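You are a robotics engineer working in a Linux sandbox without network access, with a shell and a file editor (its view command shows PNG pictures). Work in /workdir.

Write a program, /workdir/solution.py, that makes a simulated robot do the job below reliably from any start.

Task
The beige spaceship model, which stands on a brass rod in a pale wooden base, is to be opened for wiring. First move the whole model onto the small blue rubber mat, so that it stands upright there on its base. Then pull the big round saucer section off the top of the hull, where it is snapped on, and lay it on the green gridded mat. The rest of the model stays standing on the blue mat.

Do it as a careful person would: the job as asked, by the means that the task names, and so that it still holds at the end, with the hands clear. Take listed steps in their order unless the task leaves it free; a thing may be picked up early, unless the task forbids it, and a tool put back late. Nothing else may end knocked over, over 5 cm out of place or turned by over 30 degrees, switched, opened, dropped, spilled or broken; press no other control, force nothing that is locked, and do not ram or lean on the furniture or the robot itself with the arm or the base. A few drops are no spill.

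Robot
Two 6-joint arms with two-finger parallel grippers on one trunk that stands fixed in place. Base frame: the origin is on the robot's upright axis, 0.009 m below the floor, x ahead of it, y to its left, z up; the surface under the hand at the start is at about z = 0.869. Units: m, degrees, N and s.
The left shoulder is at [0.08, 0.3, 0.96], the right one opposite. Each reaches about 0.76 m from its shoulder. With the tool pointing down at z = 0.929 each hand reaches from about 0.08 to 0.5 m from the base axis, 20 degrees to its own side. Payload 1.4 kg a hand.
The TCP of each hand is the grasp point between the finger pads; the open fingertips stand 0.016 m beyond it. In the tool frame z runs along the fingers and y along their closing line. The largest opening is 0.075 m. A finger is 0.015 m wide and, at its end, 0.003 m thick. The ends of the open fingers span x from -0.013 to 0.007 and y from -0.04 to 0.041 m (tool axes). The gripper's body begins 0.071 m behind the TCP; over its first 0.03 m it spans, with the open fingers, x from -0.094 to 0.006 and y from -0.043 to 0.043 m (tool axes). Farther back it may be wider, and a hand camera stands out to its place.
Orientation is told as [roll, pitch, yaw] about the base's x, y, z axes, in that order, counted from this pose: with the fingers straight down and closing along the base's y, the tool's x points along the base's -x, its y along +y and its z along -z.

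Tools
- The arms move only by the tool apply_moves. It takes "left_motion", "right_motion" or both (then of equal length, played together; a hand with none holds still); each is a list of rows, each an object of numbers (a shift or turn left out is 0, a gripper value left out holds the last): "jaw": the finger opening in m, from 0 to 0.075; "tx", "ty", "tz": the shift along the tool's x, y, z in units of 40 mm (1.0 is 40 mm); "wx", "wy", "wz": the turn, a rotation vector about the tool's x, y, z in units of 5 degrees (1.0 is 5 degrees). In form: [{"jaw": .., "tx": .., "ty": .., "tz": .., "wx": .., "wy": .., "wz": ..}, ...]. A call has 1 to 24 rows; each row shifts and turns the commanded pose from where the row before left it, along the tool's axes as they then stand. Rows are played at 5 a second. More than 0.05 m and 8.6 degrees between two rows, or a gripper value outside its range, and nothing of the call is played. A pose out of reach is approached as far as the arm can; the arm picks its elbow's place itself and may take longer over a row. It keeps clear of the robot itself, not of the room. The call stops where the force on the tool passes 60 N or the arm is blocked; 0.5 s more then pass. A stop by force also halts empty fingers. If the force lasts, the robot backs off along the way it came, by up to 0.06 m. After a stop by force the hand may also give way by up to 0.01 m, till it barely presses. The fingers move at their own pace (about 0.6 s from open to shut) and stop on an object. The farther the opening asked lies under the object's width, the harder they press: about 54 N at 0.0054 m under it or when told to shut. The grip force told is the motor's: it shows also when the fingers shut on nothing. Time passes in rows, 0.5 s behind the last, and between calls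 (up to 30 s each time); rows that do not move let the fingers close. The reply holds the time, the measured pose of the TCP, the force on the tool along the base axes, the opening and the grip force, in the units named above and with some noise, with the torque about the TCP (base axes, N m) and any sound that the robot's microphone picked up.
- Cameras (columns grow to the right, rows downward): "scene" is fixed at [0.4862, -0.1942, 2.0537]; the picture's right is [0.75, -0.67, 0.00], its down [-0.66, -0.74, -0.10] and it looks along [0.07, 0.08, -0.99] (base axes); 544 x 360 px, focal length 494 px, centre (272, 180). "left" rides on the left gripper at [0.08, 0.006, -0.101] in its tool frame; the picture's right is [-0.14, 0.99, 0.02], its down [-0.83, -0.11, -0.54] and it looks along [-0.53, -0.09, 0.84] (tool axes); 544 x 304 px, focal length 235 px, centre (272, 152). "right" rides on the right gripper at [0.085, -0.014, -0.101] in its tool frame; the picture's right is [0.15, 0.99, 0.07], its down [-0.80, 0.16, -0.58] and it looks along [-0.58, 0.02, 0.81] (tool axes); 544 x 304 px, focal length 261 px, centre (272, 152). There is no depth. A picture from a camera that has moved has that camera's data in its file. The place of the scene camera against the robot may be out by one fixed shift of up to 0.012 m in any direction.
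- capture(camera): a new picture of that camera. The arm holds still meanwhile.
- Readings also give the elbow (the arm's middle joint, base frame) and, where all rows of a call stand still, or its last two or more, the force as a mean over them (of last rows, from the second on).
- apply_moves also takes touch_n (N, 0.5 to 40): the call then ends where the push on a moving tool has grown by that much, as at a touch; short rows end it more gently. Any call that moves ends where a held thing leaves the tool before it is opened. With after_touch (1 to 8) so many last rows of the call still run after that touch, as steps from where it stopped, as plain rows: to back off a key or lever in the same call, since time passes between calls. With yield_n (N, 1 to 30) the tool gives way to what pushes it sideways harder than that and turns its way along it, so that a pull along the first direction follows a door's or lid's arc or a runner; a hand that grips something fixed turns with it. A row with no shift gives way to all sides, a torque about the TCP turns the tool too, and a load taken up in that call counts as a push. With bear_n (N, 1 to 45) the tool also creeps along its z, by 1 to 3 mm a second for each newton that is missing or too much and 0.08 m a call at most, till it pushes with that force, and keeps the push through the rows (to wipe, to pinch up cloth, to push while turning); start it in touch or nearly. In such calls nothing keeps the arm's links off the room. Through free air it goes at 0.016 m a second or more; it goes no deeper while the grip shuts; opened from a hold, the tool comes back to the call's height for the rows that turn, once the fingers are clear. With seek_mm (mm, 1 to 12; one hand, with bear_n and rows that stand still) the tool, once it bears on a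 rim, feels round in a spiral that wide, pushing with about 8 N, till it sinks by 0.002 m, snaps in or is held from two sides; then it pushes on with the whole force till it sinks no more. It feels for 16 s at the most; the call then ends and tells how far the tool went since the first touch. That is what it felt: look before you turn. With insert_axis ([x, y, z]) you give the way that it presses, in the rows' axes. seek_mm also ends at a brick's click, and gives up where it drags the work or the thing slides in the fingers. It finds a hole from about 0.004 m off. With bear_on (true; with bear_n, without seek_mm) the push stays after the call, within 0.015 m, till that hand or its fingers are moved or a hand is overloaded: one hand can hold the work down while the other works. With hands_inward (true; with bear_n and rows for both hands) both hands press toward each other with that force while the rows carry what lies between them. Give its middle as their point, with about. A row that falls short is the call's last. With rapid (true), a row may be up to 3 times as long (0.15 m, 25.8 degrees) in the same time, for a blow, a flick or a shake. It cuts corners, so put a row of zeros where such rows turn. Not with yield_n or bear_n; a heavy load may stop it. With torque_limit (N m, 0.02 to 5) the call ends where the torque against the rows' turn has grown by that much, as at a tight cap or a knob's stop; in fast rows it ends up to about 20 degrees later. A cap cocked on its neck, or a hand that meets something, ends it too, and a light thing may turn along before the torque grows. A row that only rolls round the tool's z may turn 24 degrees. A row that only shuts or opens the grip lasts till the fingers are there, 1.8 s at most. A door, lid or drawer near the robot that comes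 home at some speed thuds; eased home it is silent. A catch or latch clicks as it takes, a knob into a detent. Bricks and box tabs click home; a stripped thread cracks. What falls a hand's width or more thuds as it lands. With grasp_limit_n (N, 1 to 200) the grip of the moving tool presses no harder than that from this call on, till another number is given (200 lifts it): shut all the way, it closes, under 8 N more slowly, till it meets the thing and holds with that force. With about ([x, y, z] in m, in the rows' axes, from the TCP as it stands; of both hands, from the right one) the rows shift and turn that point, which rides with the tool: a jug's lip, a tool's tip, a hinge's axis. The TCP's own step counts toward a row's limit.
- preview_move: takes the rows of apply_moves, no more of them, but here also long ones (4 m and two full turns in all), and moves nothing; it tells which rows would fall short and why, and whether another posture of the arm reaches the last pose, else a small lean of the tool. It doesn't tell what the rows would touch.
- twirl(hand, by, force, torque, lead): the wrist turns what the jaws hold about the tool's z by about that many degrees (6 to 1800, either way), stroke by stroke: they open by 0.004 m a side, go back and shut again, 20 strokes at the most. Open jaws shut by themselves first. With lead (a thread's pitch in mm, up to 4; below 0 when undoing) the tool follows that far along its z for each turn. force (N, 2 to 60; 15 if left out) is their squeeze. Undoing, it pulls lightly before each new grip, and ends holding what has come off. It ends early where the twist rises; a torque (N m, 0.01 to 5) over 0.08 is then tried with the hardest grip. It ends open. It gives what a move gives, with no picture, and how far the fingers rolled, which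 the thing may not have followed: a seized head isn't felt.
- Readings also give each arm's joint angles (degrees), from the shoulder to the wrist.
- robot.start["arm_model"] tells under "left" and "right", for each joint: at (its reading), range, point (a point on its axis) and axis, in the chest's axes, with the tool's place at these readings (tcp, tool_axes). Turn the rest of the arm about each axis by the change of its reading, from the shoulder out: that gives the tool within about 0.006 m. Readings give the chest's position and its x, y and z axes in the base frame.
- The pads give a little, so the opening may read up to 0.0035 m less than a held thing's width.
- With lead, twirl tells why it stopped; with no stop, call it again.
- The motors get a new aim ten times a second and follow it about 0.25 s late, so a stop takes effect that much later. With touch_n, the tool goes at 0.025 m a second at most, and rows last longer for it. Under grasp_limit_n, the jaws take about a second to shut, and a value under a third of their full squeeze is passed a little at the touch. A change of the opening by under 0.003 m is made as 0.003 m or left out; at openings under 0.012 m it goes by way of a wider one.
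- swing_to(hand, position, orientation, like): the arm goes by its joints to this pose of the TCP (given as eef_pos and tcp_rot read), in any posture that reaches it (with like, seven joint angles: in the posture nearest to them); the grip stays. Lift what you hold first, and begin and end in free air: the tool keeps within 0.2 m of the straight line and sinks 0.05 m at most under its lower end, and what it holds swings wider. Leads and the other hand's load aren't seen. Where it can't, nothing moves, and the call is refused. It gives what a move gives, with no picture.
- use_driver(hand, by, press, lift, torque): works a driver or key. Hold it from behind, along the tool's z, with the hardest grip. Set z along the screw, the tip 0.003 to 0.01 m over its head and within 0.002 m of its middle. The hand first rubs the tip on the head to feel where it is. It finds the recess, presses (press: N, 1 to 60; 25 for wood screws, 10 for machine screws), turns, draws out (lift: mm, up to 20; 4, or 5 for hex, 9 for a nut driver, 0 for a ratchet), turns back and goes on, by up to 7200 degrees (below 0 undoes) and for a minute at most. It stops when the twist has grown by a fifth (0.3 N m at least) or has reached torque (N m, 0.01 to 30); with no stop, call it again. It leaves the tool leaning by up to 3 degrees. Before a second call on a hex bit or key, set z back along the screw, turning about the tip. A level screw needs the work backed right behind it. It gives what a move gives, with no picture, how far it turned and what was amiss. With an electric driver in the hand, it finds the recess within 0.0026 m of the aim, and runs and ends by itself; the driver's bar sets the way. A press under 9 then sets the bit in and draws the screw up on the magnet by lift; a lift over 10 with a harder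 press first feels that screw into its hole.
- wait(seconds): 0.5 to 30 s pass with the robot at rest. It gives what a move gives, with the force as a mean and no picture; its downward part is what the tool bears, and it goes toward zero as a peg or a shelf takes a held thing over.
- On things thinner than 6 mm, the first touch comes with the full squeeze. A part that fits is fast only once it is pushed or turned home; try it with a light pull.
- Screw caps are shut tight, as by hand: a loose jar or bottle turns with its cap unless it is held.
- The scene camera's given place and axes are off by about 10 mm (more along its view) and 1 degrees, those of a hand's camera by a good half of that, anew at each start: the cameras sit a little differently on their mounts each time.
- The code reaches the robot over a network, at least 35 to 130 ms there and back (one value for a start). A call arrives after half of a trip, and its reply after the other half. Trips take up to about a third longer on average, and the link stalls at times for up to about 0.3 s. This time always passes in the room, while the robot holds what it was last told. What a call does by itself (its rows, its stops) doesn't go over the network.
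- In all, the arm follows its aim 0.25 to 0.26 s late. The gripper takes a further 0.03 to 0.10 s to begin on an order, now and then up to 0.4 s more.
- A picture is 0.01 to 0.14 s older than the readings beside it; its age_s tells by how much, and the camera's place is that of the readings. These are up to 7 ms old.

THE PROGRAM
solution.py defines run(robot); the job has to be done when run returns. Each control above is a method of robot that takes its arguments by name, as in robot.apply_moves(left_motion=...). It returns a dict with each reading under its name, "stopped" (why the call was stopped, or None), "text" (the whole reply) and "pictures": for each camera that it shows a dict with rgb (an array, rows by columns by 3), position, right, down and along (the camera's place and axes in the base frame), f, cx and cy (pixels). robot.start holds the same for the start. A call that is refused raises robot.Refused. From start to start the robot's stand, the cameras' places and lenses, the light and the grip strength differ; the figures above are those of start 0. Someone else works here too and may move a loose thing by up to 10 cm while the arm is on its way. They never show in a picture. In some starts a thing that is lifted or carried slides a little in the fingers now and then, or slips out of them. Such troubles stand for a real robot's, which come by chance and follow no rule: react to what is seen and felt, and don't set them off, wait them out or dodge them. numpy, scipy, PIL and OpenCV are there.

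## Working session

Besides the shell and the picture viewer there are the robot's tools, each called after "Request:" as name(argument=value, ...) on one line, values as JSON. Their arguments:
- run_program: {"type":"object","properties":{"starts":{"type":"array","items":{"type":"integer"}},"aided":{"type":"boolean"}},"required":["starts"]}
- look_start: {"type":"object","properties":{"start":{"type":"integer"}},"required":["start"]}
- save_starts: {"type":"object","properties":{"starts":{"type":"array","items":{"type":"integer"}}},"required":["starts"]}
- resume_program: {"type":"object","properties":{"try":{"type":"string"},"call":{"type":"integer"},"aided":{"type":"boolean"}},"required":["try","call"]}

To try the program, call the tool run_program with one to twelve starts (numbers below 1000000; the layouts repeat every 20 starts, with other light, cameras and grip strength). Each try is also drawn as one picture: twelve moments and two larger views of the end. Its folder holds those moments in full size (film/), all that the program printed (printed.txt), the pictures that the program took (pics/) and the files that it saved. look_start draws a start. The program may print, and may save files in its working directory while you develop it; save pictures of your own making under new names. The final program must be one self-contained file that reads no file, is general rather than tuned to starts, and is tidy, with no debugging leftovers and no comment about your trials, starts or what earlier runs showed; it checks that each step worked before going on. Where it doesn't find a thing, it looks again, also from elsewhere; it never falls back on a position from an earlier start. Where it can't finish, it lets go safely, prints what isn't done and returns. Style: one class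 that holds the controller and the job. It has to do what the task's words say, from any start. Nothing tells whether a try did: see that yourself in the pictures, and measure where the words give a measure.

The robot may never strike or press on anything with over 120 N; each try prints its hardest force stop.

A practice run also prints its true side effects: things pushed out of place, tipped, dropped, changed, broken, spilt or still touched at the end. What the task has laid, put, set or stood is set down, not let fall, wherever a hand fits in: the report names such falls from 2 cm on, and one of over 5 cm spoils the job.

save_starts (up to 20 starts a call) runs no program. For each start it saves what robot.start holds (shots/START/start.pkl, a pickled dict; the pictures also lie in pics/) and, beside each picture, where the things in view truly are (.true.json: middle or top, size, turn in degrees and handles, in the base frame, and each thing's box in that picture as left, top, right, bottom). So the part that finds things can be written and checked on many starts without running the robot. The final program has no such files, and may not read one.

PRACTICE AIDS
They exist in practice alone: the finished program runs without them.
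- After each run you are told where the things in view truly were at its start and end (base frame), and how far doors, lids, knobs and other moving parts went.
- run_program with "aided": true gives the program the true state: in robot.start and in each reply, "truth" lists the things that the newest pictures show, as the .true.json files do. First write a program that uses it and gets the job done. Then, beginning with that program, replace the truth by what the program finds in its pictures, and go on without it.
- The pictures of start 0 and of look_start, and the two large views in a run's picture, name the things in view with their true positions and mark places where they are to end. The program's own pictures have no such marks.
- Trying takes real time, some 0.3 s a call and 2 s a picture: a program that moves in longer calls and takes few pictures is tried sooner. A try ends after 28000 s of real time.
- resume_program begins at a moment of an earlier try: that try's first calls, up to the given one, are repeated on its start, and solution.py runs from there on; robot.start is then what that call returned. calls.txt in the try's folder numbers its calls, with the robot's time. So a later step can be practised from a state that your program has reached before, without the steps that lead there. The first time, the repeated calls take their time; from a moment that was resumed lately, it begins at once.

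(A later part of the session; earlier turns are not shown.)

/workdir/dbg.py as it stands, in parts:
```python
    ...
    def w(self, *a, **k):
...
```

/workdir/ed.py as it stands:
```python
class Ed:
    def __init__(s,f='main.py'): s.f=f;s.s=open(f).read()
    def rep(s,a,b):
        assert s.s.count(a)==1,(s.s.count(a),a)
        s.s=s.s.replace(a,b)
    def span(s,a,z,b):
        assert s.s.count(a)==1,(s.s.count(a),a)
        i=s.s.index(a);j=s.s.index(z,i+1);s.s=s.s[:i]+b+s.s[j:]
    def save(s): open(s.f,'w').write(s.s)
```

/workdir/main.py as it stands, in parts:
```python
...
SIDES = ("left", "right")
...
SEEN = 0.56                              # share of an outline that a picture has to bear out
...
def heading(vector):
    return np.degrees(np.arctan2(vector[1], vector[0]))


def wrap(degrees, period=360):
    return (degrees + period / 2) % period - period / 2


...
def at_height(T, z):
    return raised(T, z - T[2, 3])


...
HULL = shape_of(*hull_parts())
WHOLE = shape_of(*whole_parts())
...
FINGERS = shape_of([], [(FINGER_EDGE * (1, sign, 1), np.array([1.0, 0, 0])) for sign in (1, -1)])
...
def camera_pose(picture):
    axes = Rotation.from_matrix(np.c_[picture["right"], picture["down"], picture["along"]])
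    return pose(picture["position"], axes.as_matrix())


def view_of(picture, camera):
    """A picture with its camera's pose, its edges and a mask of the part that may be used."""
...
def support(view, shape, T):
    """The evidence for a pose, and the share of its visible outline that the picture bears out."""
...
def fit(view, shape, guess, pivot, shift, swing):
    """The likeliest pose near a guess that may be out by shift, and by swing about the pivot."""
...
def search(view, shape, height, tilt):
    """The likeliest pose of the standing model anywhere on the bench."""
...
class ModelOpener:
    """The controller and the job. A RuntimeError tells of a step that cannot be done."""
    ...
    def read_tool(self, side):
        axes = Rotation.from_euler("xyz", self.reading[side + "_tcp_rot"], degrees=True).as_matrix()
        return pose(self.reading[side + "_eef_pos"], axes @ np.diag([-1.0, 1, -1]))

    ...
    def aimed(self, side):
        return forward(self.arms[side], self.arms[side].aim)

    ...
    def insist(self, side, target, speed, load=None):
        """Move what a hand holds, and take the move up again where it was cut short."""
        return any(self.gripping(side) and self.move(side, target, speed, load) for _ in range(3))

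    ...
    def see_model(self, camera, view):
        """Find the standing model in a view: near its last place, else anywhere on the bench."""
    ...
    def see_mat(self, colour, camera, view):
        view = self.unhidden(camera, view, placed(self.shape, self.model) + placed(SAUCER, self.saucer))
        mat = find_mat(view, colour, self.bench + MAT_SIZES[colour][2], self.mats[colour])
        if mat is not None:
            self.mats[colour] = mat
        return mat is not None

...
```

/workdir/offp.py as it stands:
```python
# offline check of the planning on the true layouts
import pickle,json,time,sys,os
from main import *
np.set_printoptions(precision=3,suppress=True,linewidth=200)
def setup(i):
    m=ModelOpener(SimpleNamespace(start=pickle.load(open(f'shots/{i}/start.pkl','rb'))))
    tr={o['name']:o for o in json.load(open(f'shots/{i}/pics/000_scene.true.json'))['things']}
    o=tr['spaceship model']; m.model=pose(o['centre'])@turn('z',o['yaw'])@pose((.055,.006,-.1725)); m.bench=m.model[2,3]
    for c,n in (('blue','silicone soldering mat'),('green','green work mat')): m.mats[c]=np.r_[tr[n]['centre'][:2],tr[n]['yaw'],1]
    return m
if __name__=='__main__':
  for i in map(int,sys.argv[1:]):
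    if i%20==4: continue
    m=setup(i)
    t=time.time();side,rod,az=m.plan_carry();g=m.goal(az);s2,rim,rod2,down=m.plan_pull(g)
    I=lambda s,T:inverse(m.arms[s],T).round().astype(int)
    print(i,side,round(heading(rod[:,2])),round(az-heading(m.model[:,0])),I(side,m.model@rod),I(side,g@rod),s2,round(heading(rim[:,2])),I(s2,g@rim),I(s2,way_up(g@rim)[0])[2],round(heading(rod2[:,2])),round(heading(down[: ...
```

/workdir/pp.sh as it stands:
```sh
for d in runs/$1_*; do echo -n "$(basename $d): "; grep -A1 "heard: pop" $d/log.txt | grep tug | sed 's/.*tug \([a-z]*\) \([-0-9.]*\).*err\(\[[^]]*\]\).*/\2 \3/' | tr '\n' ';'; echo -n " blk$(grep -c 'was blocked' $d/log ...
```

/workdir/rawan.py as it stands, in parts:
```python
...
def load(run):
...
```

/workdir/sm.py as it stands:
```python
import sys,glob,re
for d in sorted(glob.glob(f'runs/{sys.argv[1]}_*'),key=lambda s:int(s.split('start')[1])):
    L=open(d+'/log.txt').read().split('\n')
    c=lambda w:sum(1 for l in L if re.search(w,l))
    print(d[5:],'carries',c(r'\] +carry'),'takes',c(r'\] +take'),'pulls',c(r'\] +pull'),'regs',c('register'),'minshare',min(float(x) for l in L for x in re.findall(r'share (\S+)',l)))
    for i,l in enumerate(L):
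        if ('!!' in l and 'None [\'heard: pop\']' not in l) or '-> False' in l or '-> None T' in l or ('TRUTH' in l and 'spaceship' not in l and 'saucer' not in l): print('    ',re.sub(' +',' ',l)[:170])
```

Request:
save_starts(starts=[121,122,123,125,126,127,128,129,130,131,132,133,134,135,136,137,138,139,140,141])

```text
shots/121: start.pkl, pics/000_scene.true.json, pics/000_right.true.json, pics/000_left.true.json
shots/122: start.pkl, pics/000_scene.true.json, pics/000_right.true.json, pics/000_left.true.json
shots/123: start.pkl, pics/000_scene.true.json, pics/000_right.true.json, pics/000_left.true.json
shots/125: start.pkl, pics/000_scene.true.json, pics/000_right.true.json, pics/000_left.true.json
shots/126: start.pkl, pics/000_scene.true.json, pics/000_right.true.json, pics/000_left.true.json
shots/127: start.pkl, pics/000_scene.true.json, pics/000_right.true.json, pics/000_left.true.json
shots/128: start.pkl, pics/000_scene.true.json, pics/000_right.true.json, pics/000_left.true.json
shots/129: start.pkl, pics/000_scene.true.json, pics/000_right.true.json, pics/000_left.true.json
shots/130: start.pkl, pics/000_scene.true.json, pics/000_right.true.json, pics/000_left.true.json
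shots/131: start.pkl, pics/000_scene.true.json, pics/000_right.true.json, pics/000_left.true.json
shots/132: start.pkl, pics/000_scene.true.json, pics/000_right.true.json, pics/000_left.true.json
shots/133: start.pkl, pics/000_scene.true.json, pics/000_right.true.json, pics/000_left.true.json
shots/134: start.pkl, pics/000_scene.true.json, pics/000_right.true.json, pics/000_left.true.json
shots/135: start.pkl, pics/000_scene.true.json, pics/000_right.true.json, pics/000_left.true.json
shots/136: start.pkl, pics/000_scene.true.json, pics/000_right.true.json, pics/000_left.true.json
shots/137: start.pkl, pics/000_scene.true.json, pics/000_right.true.json, pics/000_left.true.json
shots/138: start.pkl, pics/000_scene.true.json, pics/000_right.true.json, pics/000_left.true.json
shots/139: start.pkl, pics/000_scene.true.json, pics/000_right.true.json, pics/000_left.true.json
shots/140: start.pkl, pics/000_scene.true.json, pics/000_right.true.json, pics/000_left.true.json
shots/141: start.pkl, pics/000_scene.true.json, pics/000_right.true.json, pics/000_left.true.json
```

Request:
save_starts(starts=[142,143,145,146,147,148,149,150,151,152,153,154,155,156,157,158,159,160,161,162])

```text
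shots/142: start.pkl, pics/000_scene.true.json, pics/000_right.true.json, pics/000_left.true.json
shots/143: start.pkl, pics/000_scene.true.json, pics/000_right.true.json, pics/000_left.true.json
shots/145: start.pkl, pics/000_scene.true.json, pics/000_right.true.json, pics/000_left.true.json
shots/146: start.pkl, pics/000_scene.true.json, pics/000_right.true.json, pics/000_left.true.json
shots/147: start.pkl, pics/000_scene.true.json, pics/000_right.true.json, pics/000_left.true.json
shots/148: start.pkl, pics/000_scene.true.json, pics/000_right.true.json, pics/000_left.true.json
shots/149: start.pkl, pics/000_scene.true.json, pics/000_right.true.json, pics/000_left.true.json
shots/150: start.pkl, pics/000_scene.true.json, pics/000_right.true.json, pics/000_left.true.json
shots/151: start.pkl, pics/000_scene.true.json, pics/000_right.true.json, pics/000_left.true.json
shots/152: start.pkl, pics/000_scene.true.json, pics/000_right.true.json, pics/000_left.true.json
shots/153: start.pkl, pics/000_scene.true.json, pics/000_right.true.json, pics/000_left.true.json
shots/154: start.pkl, pics/000_scene.true.json, pics/000_right.true.json, pics/000_left.true.json
shots/155: start.pkl, pics/000_scene.true.json, pics/000_right.true.json, pics/000_left.true.json
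shots/156: start.pkl, pics/000_scene.true.json, pics/000_right.true.json, pics/000_left.true.json
shots/157: start.pkl, pics/000_scene.true.json, pics/000_right.true.json, pics/000_left.true.json
shots/158: start.pkl, pics/000_scene.true.json, pics/000_right.true.json, pics/000_left.true.json
shots/159: start.pkl, pics/000_scene.true.json, pics/000_right.true.json, pics/000_left.true.json
shots/160: start.pkl, pics/000_scene.true.json, pics/000_right.true.json, pics/000_left.true.json
shots/161: start.pkl, pics/000_scene.true.json, pics/000_right.true.json, pics/000_left.true.json
shots/162: start.pkl, pics/000_scene.true.json, pics/000_right.true.json, pics/000_left.true.json
```

Request:
save_starts(starts=[104])

```text
shots/104: start.pkl, pics/000_scene.true.json, pics/000_right.true.json, pics/000_left.true.json
```

```bash
cd /workdir && cat > offv.py <<'E'
from offp import *
from multiprocessing import Pool
def one(i):
    t=setup(i);S=t.robot.start
    m=ModelOpener(SimpleNamespace(start=S));p=S['pictures']['scene'];v=view_of(p,camera_pose(p))
    ok=m.see_model('scene',v)
    if not ok: return f'{i} NOMODEL'
    v=view_of(p,m.scene_fix@camera_pose(p));sh=support(v,WHOLE,m.model)[1];hs=support(v,HULL,m.model)[1]
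    e=(m.model-t.model)[:3,3];out=[];bad=sh<.7 or hs<.6 or np.linalg.norm(e[:2])>.045 or abs(wrap(heading(m.model[:,0])-heading(t.model[:,0])))>3.5
    for c in('blue','green'):
        if m.see_mat(c,'scene',v):
            d=np.linalg.norm(m.mats[c][:2]-t.mats[c][:2]-e[:2]);out.append(round(d*1000));bad|=d>.014
        else: out.append(None)
    for s in SIDES:
        p=S['pictures'][s];w=view_of(p,camera_pose(p));f=fit(w,FINGERS,m.read_tool(s),w.eye,.005,.15)[1];out.append(round(float(f),2));bad|=f<.6
    return f'{i} {sh:.2f} {hs:.2f} {(e*1000).round()} {out}' if bad or i==104 else f'{i}' +('b' if out[0] is None else '')+('g' if out[1] is None else '')
if __name__=='__main__':
  cv2.setNumThreads(1)
  with Pool(2) as P: print(' | '.join(P.map(one,[i for i in range(*map(int,sys.argv[1:])) if os.path.exists(f'shots/{i}')])))
E
OMP_NUM_THREADS=1 OPENBLAS_NUM_THREADS=1 timeout 560 python3 -W ignore offv.py 100 163; python3 -c "
import json
for o in json.load(open('shots/104/pics/000_scene.true.json'))['things'][:4]: print(o)"
```

```text
100 0.80 0.67 [ 21. -22.  -6.] [5, 7, 0.86, 0.6] | 101b | 102 | 103g | 104 0.84 0.70 [ -7. -31.   6.] [None, 6, 0.63, 0.71] | 105b | 106 0.80 0.62 [30.  3.  2.] [4, 9, 0.6, 0.81] | 107 | 108 | 109b | 110g | 111g | 112 | 113b | 114 | 115g | 116 0.78 0.63 [-5.  1. -2.] [7, 7, 0.62, 0.56] | 117g | 118g | 119g | 120 | 121b | 122 | 123g | 125b | 126 | 127 | 128 0.80 0.68 [ -6. -18.  -4.] [5, None, 0.58, 0.7] | 129b | 130g | 131g | 132 0.78 0.59 [-9. 15. -4.] [3, 4, 0.78, 0.78] | 133b | 134 | 135g | 136 | 137g | 138g | 139g | 140 | 141b | 142 | 143g | 145 0.84 0.66 [-2. 20.  0.] [None, 6, 0.57, 0.67] | 146 | 147g | 148g | 149b | 150g | 151g | 152 | 153b | 154 | 155g | 156 0.81 0.71 [36.  7. -2.] [5, 4, 0.76, 0.58] | 157g | 158g | 159g | 160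 | 161b | 162 0.76 0.54 [  3. -13.   6.] [2, 10, 0.74, 0.69]
{'name': 'spaceship model', 'centre': [0.754, 0.206, 1.028], 'size': [0.326, 0.237, 0.345], 'yaw': -85.0, 'tilt': 0, 'foot_top_z': [0.856, 1.201], 'box': [269, 74, 355, 205]}
{'name': 'soldering mat', 'top': [0.522, 0.311, 0.858], 'size': [0.158, 0.084], 'yaw': -79.0}
{'name': 'silicone soldering mat', 'centre': [0.522, 0.311, 0.858], 'size': [0.177, 0.103, 0.004], 'yaw': -85.0, 'tilt': 0, 'foot_top_z': [0.856, 0.86], 'box': [240, 184, 279, 226]}
{'name': 'green work mat', 'centre': [0.488, -0.064, 0.857], 'size': [0.28, 0.205, 0.003], 'yaw': -85.0, 'tilt': 0, 'foot_top_z': [0.856, 0.858], 'box': [280, 227, 397, 339]}
```

View /workdir/shots/104/pics/000_scene.png

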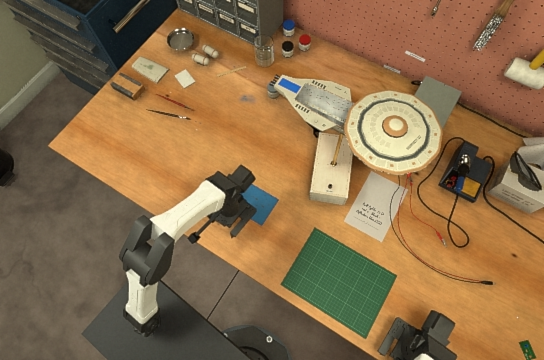

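Request:
run_program(starts=[104,124,44,162,132,116,145,156])

```text
start 104: the program ran to its end; ended at 179 s after 116 calls; force stops 0; side effects: none; picture: runs/033_start104/film.png
truly, at the start (base frame, m): spaceship model middle [0.754, 0.206, 1.028], turned -85.0 degrees; soldering mat top [0.522, 0.311, 0.858], turned -79.0 degrees; silicone soldering mat middle [0.522, 0.311, 0.858], turned -85.0 degrees; green work mat middle [0.488, -0.064, 0.857], turned -85.0 degrees; red lead middle [0.743, -0.194, 0.859]; black lead middle [0.739, -0.18, 0.859]; barrel plug middle [0.743, -0.413, 0.861], turned -150.0 degrees; blue led board middle [0.643, -0.575, 0.86], turned -130.0 degrees; wiring note middle [0.753, -0.03, 0.856], its own corners [[0.646, 0.023, 0.856], [0.661, -0.106, 0.856], [0.86, -0.083, 0.856], [0.845, 0.046, 0.856]], 100% lying open; red clip lead middle [0.816, -0.142, 0.857]
truly, at the end (base frame, m): spaceship model middle [0.494, 0.333, 1.033], turned -54.0 degrees; fine yellow wire middle [0.449, 0.406, 1.111]; strip of masking tape middle [0.433, 0.429, 1.203], turned -54.0 degrees; fine enamelled wire middle [0.481, 0.306, 1.037]; blue led board middle [0.643, -0.575, 0.86], turned -130.0 degrees
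truly, parts that move: clamp lever turns from 0 (shut) to 42 (open) degrees: -0 at the start, -0 to -0 on the way, -0 at the end; fine current knob turns from 0 (shut) to 300 (open) degrees: 0 at the start, 0 to 0 on the way, 0 at the end; current knob turns from 0 (shut) to 300 (open) degrees: 150 at the start, 150 to 150 on the way, 150 at the end; fine voltage knob turns from 0 (shut) to 300 (open) degrees: 0 at the start, 0 to 0 on the way, 0 at the end; voltage knob turns from 0 (shut) to 300 (open) degrees: 0 at the start, 0 to 0 on the way, 0 at the end; heat dial turns from 0 (shut) to 270 (open) degrees: 0 at the start, 0 to 0 on the way, 0 at the end; power button slides from 0 (shut) to 4 (open) mm: -0 at the start, -0 to -0 on the way, -0 at the end
Done.
time 178.9

start 124: the program ran to its end; ended at 237 s after 154 calls; force stops 0; side effects: none; picture: runs/033_start124/film.png
truly, at the start (base frame, m): spaceship model middle [0.754, 0.206, 1.028], turned -85.0 degrees; soldering mat top [0.522, 0.311, 0.858], turned -79.0 degrees; silicone soldering mat middle [0.522, 0.311, 0.858], turned -85.0 degrees; green work mat middle [0.488, -0.064, 0.857], turned -85.0 degrees; red lead middle [0.743, -0.194, 0.859]; black lead middle [0.739, -0.18, 0.859]; barrel plug middle [0.743, -0.413, 0.861], turned -150.0 degrees; blue led board middle [0.643, -0.575, 0.86], turned -130.0 degrees; wiring note middle [0.753, -0.03, 0.856], its own corners [[0.646, 0.023, 0.856], [0.661, -0.106, 0.856], [0.86, -0.083, 0.856], [0.845, 0.046, 0.856]], 100% lying open
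truly, at the end (base frame, m): spaceship model middle [0.5, 0.339, 1.033], turned -59.0 degrees; strip of masking tape middle [0.449, 0.441, 1.203], turned -59.0 degrees; fine enamelled wire middle [0.501, 0.293, 1.042]; blue led board middle [0.643, -0.575, 0.86], turned -130.0 degrees
truly, parts that move: fine current knob turns from 0 (shut) to 300 (open) degrees: 0 at the start, 0 to 0 on the way, 0 at the end; current knob turns from 0 (shut) to 300 (open) degrees: 150 at the start, 150 to 150 on the way, 150 at the end; fine voltage knob turns from 0 (shut) to 300 (open) degrees: 0 at the start, 0 to 0 on the way, 0 at the end; voltage knob turns from 0 (shut) to 300 (open) degrees: 0 at the start, 0 to 0 on the way, 0 at the end; power button slides from 0 (shut) to 4 (open) mm: -0 at the start, -0 to -0 on the way, -0 at the end; clamp lever turns from 0 (shut) to 42 (open) degrees: -0 at the start, -0 to -0 on the way, -0 at the end
Done.
time 237.0

start 44: the program ran to its end; ended at 195 s after 127 calls; force stops 0; side effects: none; picture: runs/033_start44/film.png
truly, at the start (base frame, m): spaceship model middle [0.754, 0.206, 1.028], turned -85.0 degrees; soldering mat top [0.522, 0.311, 0.858], turned -79.0 degrees; silicone soldering mat middle [0.522, 0.311, 0.858], turned -85.0 degrees; green work mat middle [0.488, -0.064, 0.857], turned -85.0 degrees; barrel plug middle [0.743, -0.413, 0.861], turned -150.0 degrees; red lead middle [0.743, -0.194, 0.859]; black lead middle [0.739, -0.18, 0.859]; blue led board middle [0.643, -0.575, 0.86], turned -130.0 degrees
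truly, at the end (base frame, m): spaceship model middle [0.498, 0.34, 1.033], turned -55.0 degrees; strip of masking tape middle [0.438, 0.436, 1.203], turned -55.0 degrees; fine enamelled wire middle [0.485, 0.313, 1.037]; blue led board middle [0.643, -0.575, 0.86], turned -130.0 degrees
truly, parts that move: clamp lever turns from 0 (shut) to 42 (open) degrees: -0 at the start, -0 to -0 on the way, -0 at the end; fine current knob turns from 0 (shut) to 300 (open) degrees: 0 at the start, 0 to 0 on the way, 0 at the end; current knob turns from 0 (shut) to 300 (open) degrees: 150 at the start, 150 to 150 on the way, 150 at the end; fine voltage knob turns from 0 (shut) to 300 (open) degrees: 0 at the start, 0 to 0 on the way, 0 at the end; voltage knob turns from 0 (shut) to 300 (open) degrees: 0 at the start, 0 to 0 on the way, 0 at the end
Done.
time 194.8

start 162: the program ran to its end; ended at 187 s after 113 calls; force stops 0; side effects: none; picture: runs/033_start162/film.png
truly, at the start (base frame, m): spaceship model middle [0.736, 0.116, 1.029], turned -89.0 degrees; soldering mat top [0.513, 0.239, 0.859], turned -83.0 degrees; silicone soldering mat middle [0.513, 0.239, 0.858], turned -89.0 degrees; green work mat middle [0.449, -0.133, 0.858], turned -89.0 degrees; black lead middle [0.689, -0.276, 0.859]; red lead middle [0.692, -0.289, 0.859]; long crocodile clip middle [0.696, -0.299, 0.858], turned -147.0 degrees; wiring note middle [0.717, -0.119, 0.856], its own corners [[0.615, -0.057, 0.856], [0.619, -0.187, 0.856], [0.819, -0.18, 0.856], [0.814, -0.051, 0.856]], 100% lying open; blue led board middle [0.631, -0.595, 0.861], turned -64.0 degrees; red clip lead middle [0.787, -0.239, 0.859]; soft dusting brush middle [0.624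, 0.635, 0.86], turned -113.0 degrees; soldering iron cord middle [0.843, -0.286, 0.895]
truly, at the end (base frame, m): spaceship model middle [0.491, 0.272, 1.034], turned -54.0 degrees; strip of masking tape middle [0.431, 0.367, 1.204], turned -54.0 degrees
truly, parts that move: heat dial turns from 0 (shut) to 270 (open) degrees: 0 at the start, 0 to 0 on the way, 0 at the end; red rocker switch turns from -12 (shut) to 12 (open) degrees: -12 at the start, -12 to -12 on the way, -12 at the end; clamp lever turns from 0 (shut) to 42 (open) degrees: -0 at the start, -0 to -0 on the way, -0 at the end; fine voltage knob turns from 0 (shut) to 300 (open) degrees: 0 at the start, 0 to 0 on the way, 0 at the end; voltage knob turns from 0 (shut) to 300 (open) degrees: 0 at the start, 0 to 0 on the way, 0 at the end; fine current knob turns from 0 (shut) to 300 (open) degrees: 0 at the start, 0 to 0 on the way, 0 at the end; current knob turns from 0 (shut) to 300 (open) degrees: 150 at the start, 150 to 150 on the way, 150 at the end; power button slides from 0 (shut) to 4 (open) mm: -0 at the start, -0 to -0 on the way, -0 at the end
Done.
time 186.5

start 132: the program ran to its end; ended at 213 s after 128 calls; force stops 0; side effects: none; picture: runs/033_start132/film.png
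truly, at the start (base frame, m): spaceship model middle [0.734, -0.131, 1.039], turned -95.0 degrees; soldering mat top [0.526, 0.016, 0.87], turned -89.0 degrees; green work mat middle [0.422, -0.346, 0.868], turned -95.0 degrees; silicone soldering mat middle [0.526, 0.016, 0.869], turned -95.0 degrees; soft dusting brush middle [0.654, 0.486, 0.871], turned -86.0 degrees; black lead middle [0.647, -0.509, 0.87]; red lead middle [0.652, -0.519, 0.87]
truly, at the end (base frame, m): spaceship model middle [0.509, 0.042, 1.044], turned -56.0 degrees; saucer section middle [0.435, -0.354, 0.892], turned -63.0 degrees; green work mat middle [0.422, -0.346, 0.868], turned -95.0 degrees; soft dusting brush middle [0.654, 0.486, 0.871], turned -86.0 degrees; black lead middle [0.647, -0.509, 0.87]; red lead middle [0.652, -0.519, 0.87]; long crocodile clip middle [0.655, -0.54, 0.869], turned -67.0 degrees; barrel plug middle [0.607, -0.736, 0.872], turned -160.0 degrees
truly, parts that move: fine current knob turns from 0 (shut) to 300 (open) degrees: 0 at the start, 0 to 0 on the way, 0 at the end; current knob turns from 0 (shut) to 300 (open) degrees: 150 at the start, 150 to 150 on the way, 150 at the end; fine voltage knob turns from 0 (shut) to 300 (open) degrees: 0 at the start, 0 to 0 on the way, 0 at the end; voltage knob turns from 0 (shut) to 300 (open) degrees: 0 at the start, 0 to 0 on the way, 0 at the end; clamp lever turns from 0 (shut) to 42 (open) degrees: -0 at the start, -0 to -0 on the way, -0 at the end; power button slides from 0 (shut) to 4 (open) mm: -0 at the start, -0 to -0 on the way, -0 at the end
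Done.
time 212.5

start 116: the program ran to its end; ended at 197 s after 115 calls; force stops 0; side effects: none; picture: runs/033_start116/film.png
truly, at the start (base frame, m): spaceship model middle [0.743, -0.084, 1.037], turned -94.0 degrees; soldering mat top [0.533, 0.059, 0.868], turned -88.0 degrees; green work mat middle [0.435, -0.305, 0.866], turned -94.0 degrees; silicone soldering mat middle [0.533, 0.059, 0.867], turned -94.0 degrees; soft dusting brush middle [0.66, 0.529, 0.868], turned -73.0 degrees; red paint brush middle [0.737, 0.495, 0.868], turned -94.0 degrees; wiring note middle [0.703, -0.316, 0.865], its own corners [[0.607, -0.246, 0.865], [0.599, -0.375, 0.865], [0.799, -0.387, 0.865], [0.806, -0.257, 0.865]], 100% lying open; black lead middle [0.663, -0.466, 0.868]; red lead middle [0.663, -0.48, 0.868]; ribbed paint test plate middle [0.815, 0.462, 0.867], turned -107.0 degrees
truly, at the end (base frame, m): spaceship model middle [0.513, 0.082, 1.042], turned -55.0 degrees; saucer section middle [0.436, -0.316, 0.89], turned -62.0 degrees; green work mat middle [0.435, -0.305, 0.866], turned -94.0 degrees; blue led board middle [0.512, -0.804, 0.869], turned -141.0 degrees; red lead middle [0.663, -0.48, 0.868]; barrel plug middle [0.627, -0.692, 0.87], turned -159.0 degrees; black lead middle [0.663, -0.466, 0.868]; fine yellow wire middle [0.47, 0.156, 1.121]; strip of masking tape middle [0.454, 0.179, 1.213], turned -55.0 degrees; soft dusting brush middle [0.66, 0.529, 0.868], turned -73.0 degrees
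truly, parts that move: current knob turns from 0 (shut) to 300 (open) degrees: 150 at the start, 150 to 150 on the way, 150 at the end; fine voltage knob turns from 0 (shut) to 300 (open) degrees: 0 at the start, 0 to 0 on the way, 0 at the end; voltage knob turns from 0 (shut) to 300 (open) degrees: 0 at the start, 0 to 0 on the way, 0 at the end; fine current knob turns from 0 (shut) to 300 (open) degrees: 0 at the start, 0 to 0 on the way, 0 at the end; clamp lever turns from 0 (shut) to 42 (open) degrees: -0 at the start, -0 to -0 on the way, -0 at the end
Done.
time 197.2

start 145: the program ran to its end; ended at 198 s after 129 calls; force stops 0; side effects: none; picture: runs/033_start145/film.png
truly, at the start (base frame, m): spaceship model middle [0.749, 0.19, 1.034], turned -88.0 degrees; soldering mat top [0.525, 0.31, 0.865], turned -82.0 degrees; silicone soldering mat middle [0.525, 0.31, 0.864], turned -88.0 degrees; green work mat middle [0.467, -0.062, 0.863], turned -88.0 degrees; barrel plug middle [0.7, -0.426, 0.867], turned -155.0 degrees; red lead middle [0.718, -0.204, 0.865]; black lead middle [0.714, -0.19, 0.865]; blue led board middle [0.618, -0.571, 0.866], turned -71.0 degrees; red clip lead middle [0.786, -0.142, 0.863]; wiring note middle [0.734, -0.045, 0.862], its own corners [[0.631, 0.015, 0.862], [0.637, -0.114, 0.862], [0.837, -0.104, 0.862], [0.83, 0.025, 0.862]], 100% lying open; red led board middle [0.637, -0.667, 0.866], turned -88.0 degrees
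truly, at the end (base frame, m): spaceship model middle [0.505, 0.343, 1.039], turned -57.0 degrees; fine yellow wire middle [0.465, 0.418, 1.118]; strip of masking tape middle [0.45, 0.442, 1.21], turned -57.0 degrees; blue led board middle [0.618, -0.571, 0.866], turned -71.0 degrees; fine enamelled wire middle [0.491, 0.317, 1.044]; red led board middle [0.637, -0.667, 0.866], turned -88.0 degrees
truly, parts that move: fine current knob turns from 0 (shut) to 300 (open) degrees: 0 at the start, 0 to 0 on the way, 0 at the end; current knob turns from 0 (shut) to 300 (open) degrees: 150 at the start, 150 to 150 on the way, 150 at the end; fine voltage knob turns from 0 (shut) to 300 (open) degrees: 0 at the start, 0 to 0 on the way, 0 at the end; voltage knob turns from 0 (shut) to 300 (open) degrees: 0 at the start, 0 to 0 on the way, 0 at the end; clamp lever turns from 0 (shut) to 42 (open) degrees: -0 at the start, -0 to -0 on the way, -0 at the end
Done.
time 197.6

start 156: the program ran to its end; ended at 203 s after 126 calls; force stops 0; side effects: none; picture: runs/033_start156/film.png
truly, at the start (base frame, m): spaceship model middle [0.743, -0.084, 1.037], turned -94.0 degrees; soldering mat top [0.533, 0.059, 0.868], turned -88.0 degrees; green work mat middle [0.435, -0.305, 0.866], turned -94.0 degrees; silicone soldering mat middle [0.533, 0.059, 0.867], turned -94.0 degrees; soft dusting brush middle [0.66, 0.529, 0.868], turned -73.0 degrees; red paint brush middle [0.737, 0.495, 0.868], turned -94.0 degrees; wiring note middle [0.703, -0.316, 0.865], its own corners [[0.607, -0.246, 0.865], [0.599, -0.375, 0.865], [0.799, -0.387, 0.865], [0.806, -0.257, 0.865]], 100% lying open; black lead middle [0.663, -0.466, 0.868]; red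 lead middle [0.663, -0.48, 0.868]; ribbed paint test plate middle [0.815, 0.462, 0.867], turned -107.0 degrees
truly, at the end (base frame, m): spaceship model middle [0.51, 0.084, 1.042], turned -55.0 degrees; saucer section middle [0.432, -0.316, 0.89], turned -62.0 degrees; green work mat middle [0.435, -0.305, 0.866], turned -94.0 degrees; blue led board middle [0.512, -0.804, 0.869], turned -141.0 degrees; barrel plug middle [0.627, -0.692, 0.87], turned -159.0 degrees; red lead middle [0.663, -0.48, 0.868]; black lead middle [0.663, -0.466, 0.868]; strip of masking tape middle [0.451, 0.181, 1.213], turned -55.0 degrees; soft dusting brush middle [0.66, 0.529, 0.868], turned -73.0 degrees
truly, parts that move: fine current knob turns from 0 (shut) to 300 (open) degrees: 0 at the start, 0 to 0 on the way, 0 at the end; current knob turns from 0 (shut) to 300 (open) degrees: 150 at the start, 150 to 150 on the way, 150 at the end; fine voltage knob turns from 0 (shut) to 300 (open) degrees: 0 at the start, 0 to 0 on the way, 0 at the end; voltage knob turns from 0 (shut) to 300 (open) degrees: 0 at the start, 0 to 0 on the way, 0 at the end; clamp lever turns from 0 (shut) to 42 (open) degrees: -0 at the start, -0 to -0 on the way, -0 at the end
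Done.
time 202.8
```

```bash
cd /workdir && bash pp.sh 033; python3 sm.py 033; cat > marg.py <<'E'
import glob,re,sys
import numpy as np
out={k:[] for k in('finger','reg','model','track','saucer')}
for d in sum((glob.glob(f'runs/{a}_*') for a in sys.argv[1:]),[]):
    L=open(d+'/log.txt').read().split('\n')
    for a,b in zip(L,L[1:]):
        s=re.search(r'share (\S+)',a)
        if not s: continue
        k='finger' if '=calibrate' in b else 'reg' if 'register' in b else 'model' if 'see_model' in b else 'saucer' if 'see_saucer' in b else None
        if k: out[k].append((float(s[1]),d[5:].replace('start','')+a[:5]))
for k,v in out.items():
    if v: print(k,len(v),np.median([x for x,_ in v]),sorted(v)[:6])
E
python3 marg.py 01[789] 02[0158] 033; for s in 104 124 44 162 145; do grep see_saucer runs/033_start$s/log.txt | tail -1; grep "see_mat green" runs/033_start$s/log.txt | tail -1; done
```

```text
033_start104: 5.500 [-1. -3. 34.]; blk0 | 033_start116: 8.500 [-14.  -5.  70.]; blk0 | 033_start124: 7.000 [ -7. -10.  64.]; blk0 | 033_start132: 17.500 [-49. -10. 143.]; blk0 | 033_start145: 17.500 [-43. -49. 172.]; blk0 | 033_start156: 13.000 [-46. -15. 139.]; blk0 | 033_start162: 8.500 [-11. -12.  77.]; blk0 | 033_start44: 13.000 [-41. -45. 168.]; blk0 | 
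033_start44 carries 1 takes 3 pulls 1 regs 16 minshare 0.2
033_start104 carries 1 takes 3 pulls 1 regs 14 minshare 0.16
033_start116 carries 1 takes 3 pulls 1 regs 14 minshare 0.11
033_start124 carries 2 takes 4 pulls 1 regs 19 minshare 0.12
033_start132 carries 1 takes 3 pulls 1 regs 15 minshare 0.12
     [ 1] move left T[0.306 0.3 1.113][-179.5 0.1 180. ] 0.040 -> False err[ 1. 0. -0.][ 0.1 -0.2 0. ] F[-2.2 0.2 -1.1] w0.075 g0.0
     [ 4] move right T[ 0.238 -0.461 1.114][179.8 0.5 179.8] 0.040 -> False err[ 1. -0. -0.][-0.1 -0.1 0.1] F[-0.2 0. 0.1] w0.075 g0.1
033_start145 carries 1 takes 3 pulls 1 regs 16 minshare 0.15
033_start156 carries 1 takes 3 pulls 1 regs 15 minshare 0.21
033_start162 carries 1 takes 3 pulls 1 regs 14 minshare 0.08
finger 132 0.765 [(0.57, '028_63[  3]'), (0.58, '033_116[  6]'), (0.59, '033_145[  3]'), (0.61, '028_60[  6]'), (0.61, '028_61[  3]'), (0.61, '033_156[  6]')]
reg 1053 0.77 [(0.6, '018_37[ 77]'), (0.62, '018_37[ 82]'), (0.62, '020_39[ 81]'), (0.63, '021_46[ 14]'), (0.64, '021_48[ 68]'), (0.65, '017_16[ 68]')]
model 1050 0.79 [(0.62, '020_40[119]'), (0.64, '020_28[129]'), (0.65, '019_28[133]'), (0.65, '021_47[183]'), (0.67, '019_27[ 72]'), (0.67, '019_27[ 76]')]
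saucer 115 0.91 [(0.34, '017_15[131]'), (0.35, '017_15[127]'), (0.4, '017_17[125]'), (0.41, '017_17[129]'), (0.51, '017_15[133]'), (0.54, '018_37[129]')]
[116]  see_saucer scene ns -> True T[ 0.491 -0.074  0.886][5.  8.9 7.4]
[116]  see_mat green scene ns -> True [ 0.486 -0.071 96.382  0.912]
[154]  see_saucer scene ns -> True T[ 0.489 -0.067  0.887][3.9 9.4 6. ]
[154]  see_mat green scene ns -> True [ 0.483 -0.066 95.574  0.915]
[127]  see_saucer scene ns -> True T[ 0.495 -0.079  0.884][ 4.   8.3 -0.6]
[127]  see_mat green scene ns -> True [ 0.486 -0.062 95.707  0.923]
[113]  see_saucer scene ns -> True T[ 0.462 -0.14   0.897][2.4 8.9 1.7]
[113]  see_mat green scene ns -> True [ 0.448 -0.132 90.012  1.054]
[129]  see_saucer scene ns -> True T[ 0.476 -0.071  0.893][ 3.5  6.9 -2.8]
[129]  see_mat green scene ns -> True [ 0.465 -0.061 91.641  1.079]
```

```bash
cd /workdir && for d in runs/01[789]_* runs/02[015678]_* runs/033_*; do sed -n '/\] calibrate/,/=calibrate/p' $d/log.txt | grep -o "share [0-9.]*" | tr '\n' ' ' | awk -v d=$d 'NF>4{print d,$0}'; done; python3 - <<'E'
from PIL import Image
import glob
fs=[glob.glob(f'runs/{a}/fit_{n:03d}_*')[0] for a,n in (('028_start63',3),('033_start116',6),('033_start145',3),('018_start37',77))]
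W=Image.new('RGB',(1450,810))
for i,f in enumerate(fs): W.paste(Image.open(f).resize((725,405)),(i%2*725,i//2*405))
W.save('/tmp/m.png')
E
```

```text
(no output)
```

View /tmp/m.png

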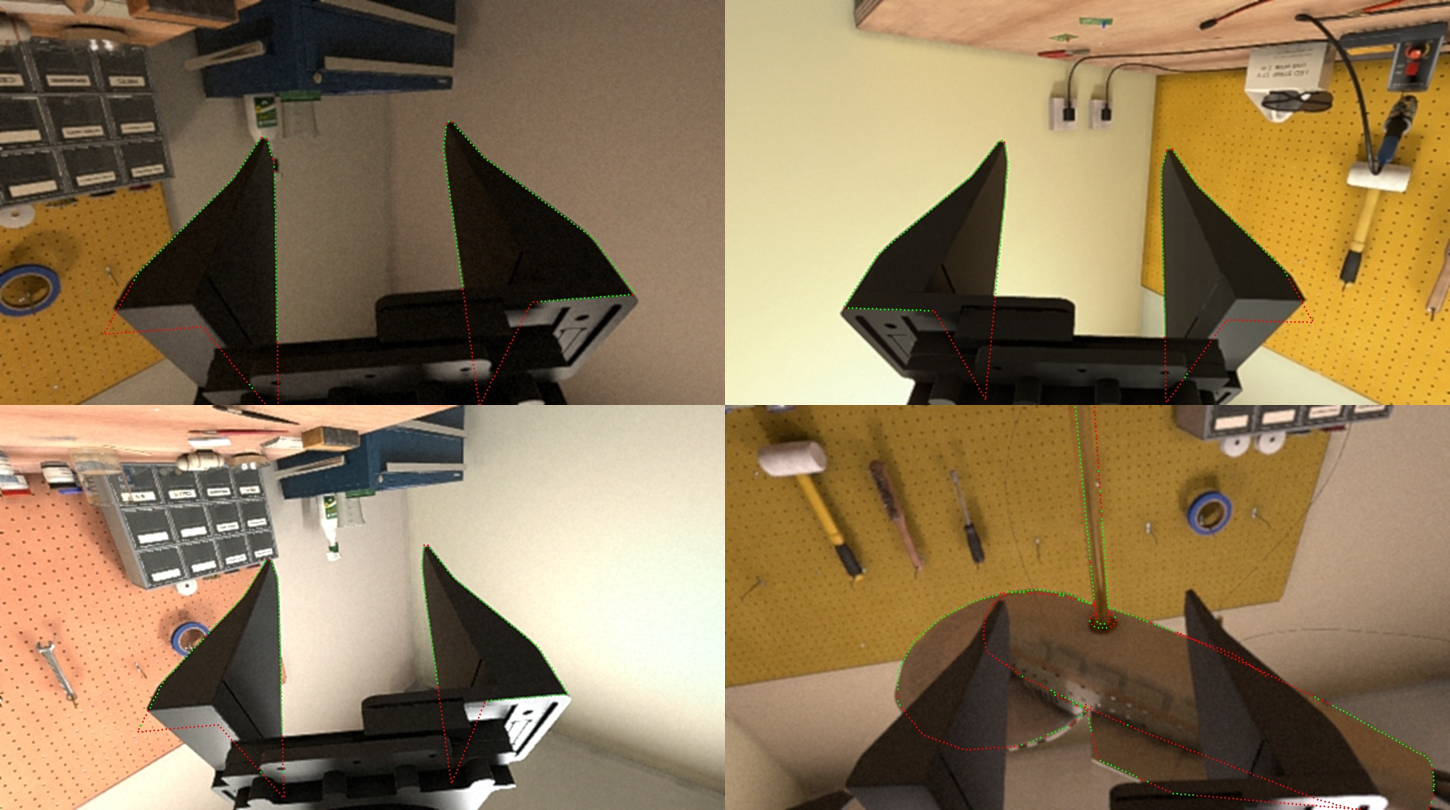

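```bash
cd /workdir && python3 - <<'E'
from ed import Ed
e=Ed()
e.rep('''SEEN = 0.56                              # share of an outline that a picture has to bear out
''','''SEEN = 0.56                              # share of an outline that a picture has to bear out
SEEN_CLOSE = 0.48                        # the same from a hand's camera, which the gripper partly blinds
''')
e.rep('''            if best > SEEN:
''','''            if best > SEEN_CLOSE:
''')
e.rep('''        if share < SEEN:
            return None
        relative''','''        if share < SEEN_CLOSE:
            return None
        relative''')
e.rep('''        self.insist(side, down, 0.006, 0.0)
''','''        if not self.insist(side, down, 0.006, 0.0):  # never opened in the air: it goes down where it is
            self.insist(side, at_height(self.aimed(side), down[2, 3]), 0.006, 0.0)
''')
e.rep('''    """The controller and the job. A RuntimeError tells of a step that cannot be done."""''','''    """The controller and the job.

    Every step ends with its load set down and the hands empty, whether it has worked or not.
    A RuntimeError, raised between two steps, tells that the job cannot go on.
    """''')
e.save()
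E
awk 'length>120{print FILENAME": "FNR}' main.py; python3 -m pyflakes main.py 2>&1 | head; grep -n "#" main.py | cut -c1-150; grep -nE "DBG|open\(|print\(" main.py; python3 - <<'E'
import ast,re
s=open('/workdir/main.py').read()
t=ast.parse(s)
names=[n.name for n in ast.walk(t) if isinstance(n,ast.FunctionDef)]+[x.id for n in t.body if isinstance(n,ast.Assign) for x in n.targets if isinstance(x,ast.Name)]
print('unused',[n for n in names if len(re.findall(r'\b'+n+r'\b',s))<2])
E
cat main.py dbg.py > solution.py
```

```text
python3.13: No module named pyflakes
20:JOINTS = [0, 1, 3, 4, 5, 6]              # the third of the seven angles read is a dummy
21:BENCH_GUESS = 0.862                      # where the search begins; the height is then measured
23:CELL = 0.004                             # of the grid laid over the bench
24:SEEN = 0.56                              # share of an outline that a picture has to bear out
25:SEEN_CLOSE = 0.48                        # the same from a hand's camera, which the gripper partly blinds
28:AJAR = 0.034                             # opened wider, the fingers' roots would hook the wire loop
30:SAUCER_GRIP = 24                         # thin plastic: it does not stand the full squeeze
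32:STEADY_PULL = 13                         # an arm that rests under more strain counts as blocked
36:STANDOFF = 0.12                          # a grasp is begun and ended this far back
37:RIM_GRIP = 0.063                         # from the saucer's middle to the TCP
38:RIM_CLEAR = 0.148                        # the same, with the fingers drawn clear of it
39:RIM_ROLL = {"left": -90, "right": 90}    # one finger over the rim and one under it
41:ROD_ANGLES = (60, 65, 55, 70, 75, 50, 80, 85, 90)  # to the hull's axis: these lead through the loop
44:BASE_TURN = 111.8                        # the wooden base's long side, from the hull's axis
45:MIDDLE = np.array([-0.02, -0.008, 0.0])  # between the middles of the base and of the whole model
46:SEAT = np.array([0.113, 0.0, 0.368])     # the saucer's middle while it is snapped on
47:LYING_HEIGHT = 0.028                     # the same, over the bench, while it lies by itself
50:# ---------------------------------------------------------------- geometry
138:# ---------------------------------------------------------------- shapes
199:DISC = shape_of(SAUCER.solids[:1], least=55)  # the saucer, whichever side is up
205:HAND_BALLS = np.array(  # x, y, z and radius, in the tool frame: fingers, rail, motors and camera
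233:# ---------------------------------------------------------------- pictures
247:    # Edge directions are kept as doubled angles, so that polarity and contrast hardly matter.
491:# ---------------------------------------------------------------- arms
628:        self.scene_fix = np.eye(4)  # corrects the scene camera's given pose
631:        self.model = None           # the model's pose, and its shape with or without the saucer
633:        self.saucer = None          # the saucer's pose where it lies by itself
635:        self.held = {}              # "rod" or "saucer", for each hand that is shut on one
637:    # ------------------------------------------------------------ moving
792:    # ------------------------------------------------------------ seeing
959:    # ------------------------------------------------------------ planning
1041:    # ------------------------------------------------------------ the steps
1102:            self.arms[side].bias[1] -= 1.0  # the shoulder's friction turns round as the arm draws in
1199:        if not self.insist(side, down, 0.006, 0.0):  # never opened in the air: it goes down where it is
1289:            print("Stopped:", trouble)
1295:        print("Not done: " + "; ".join(undone) if undone else "Done.")
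unused ['__init__']
```

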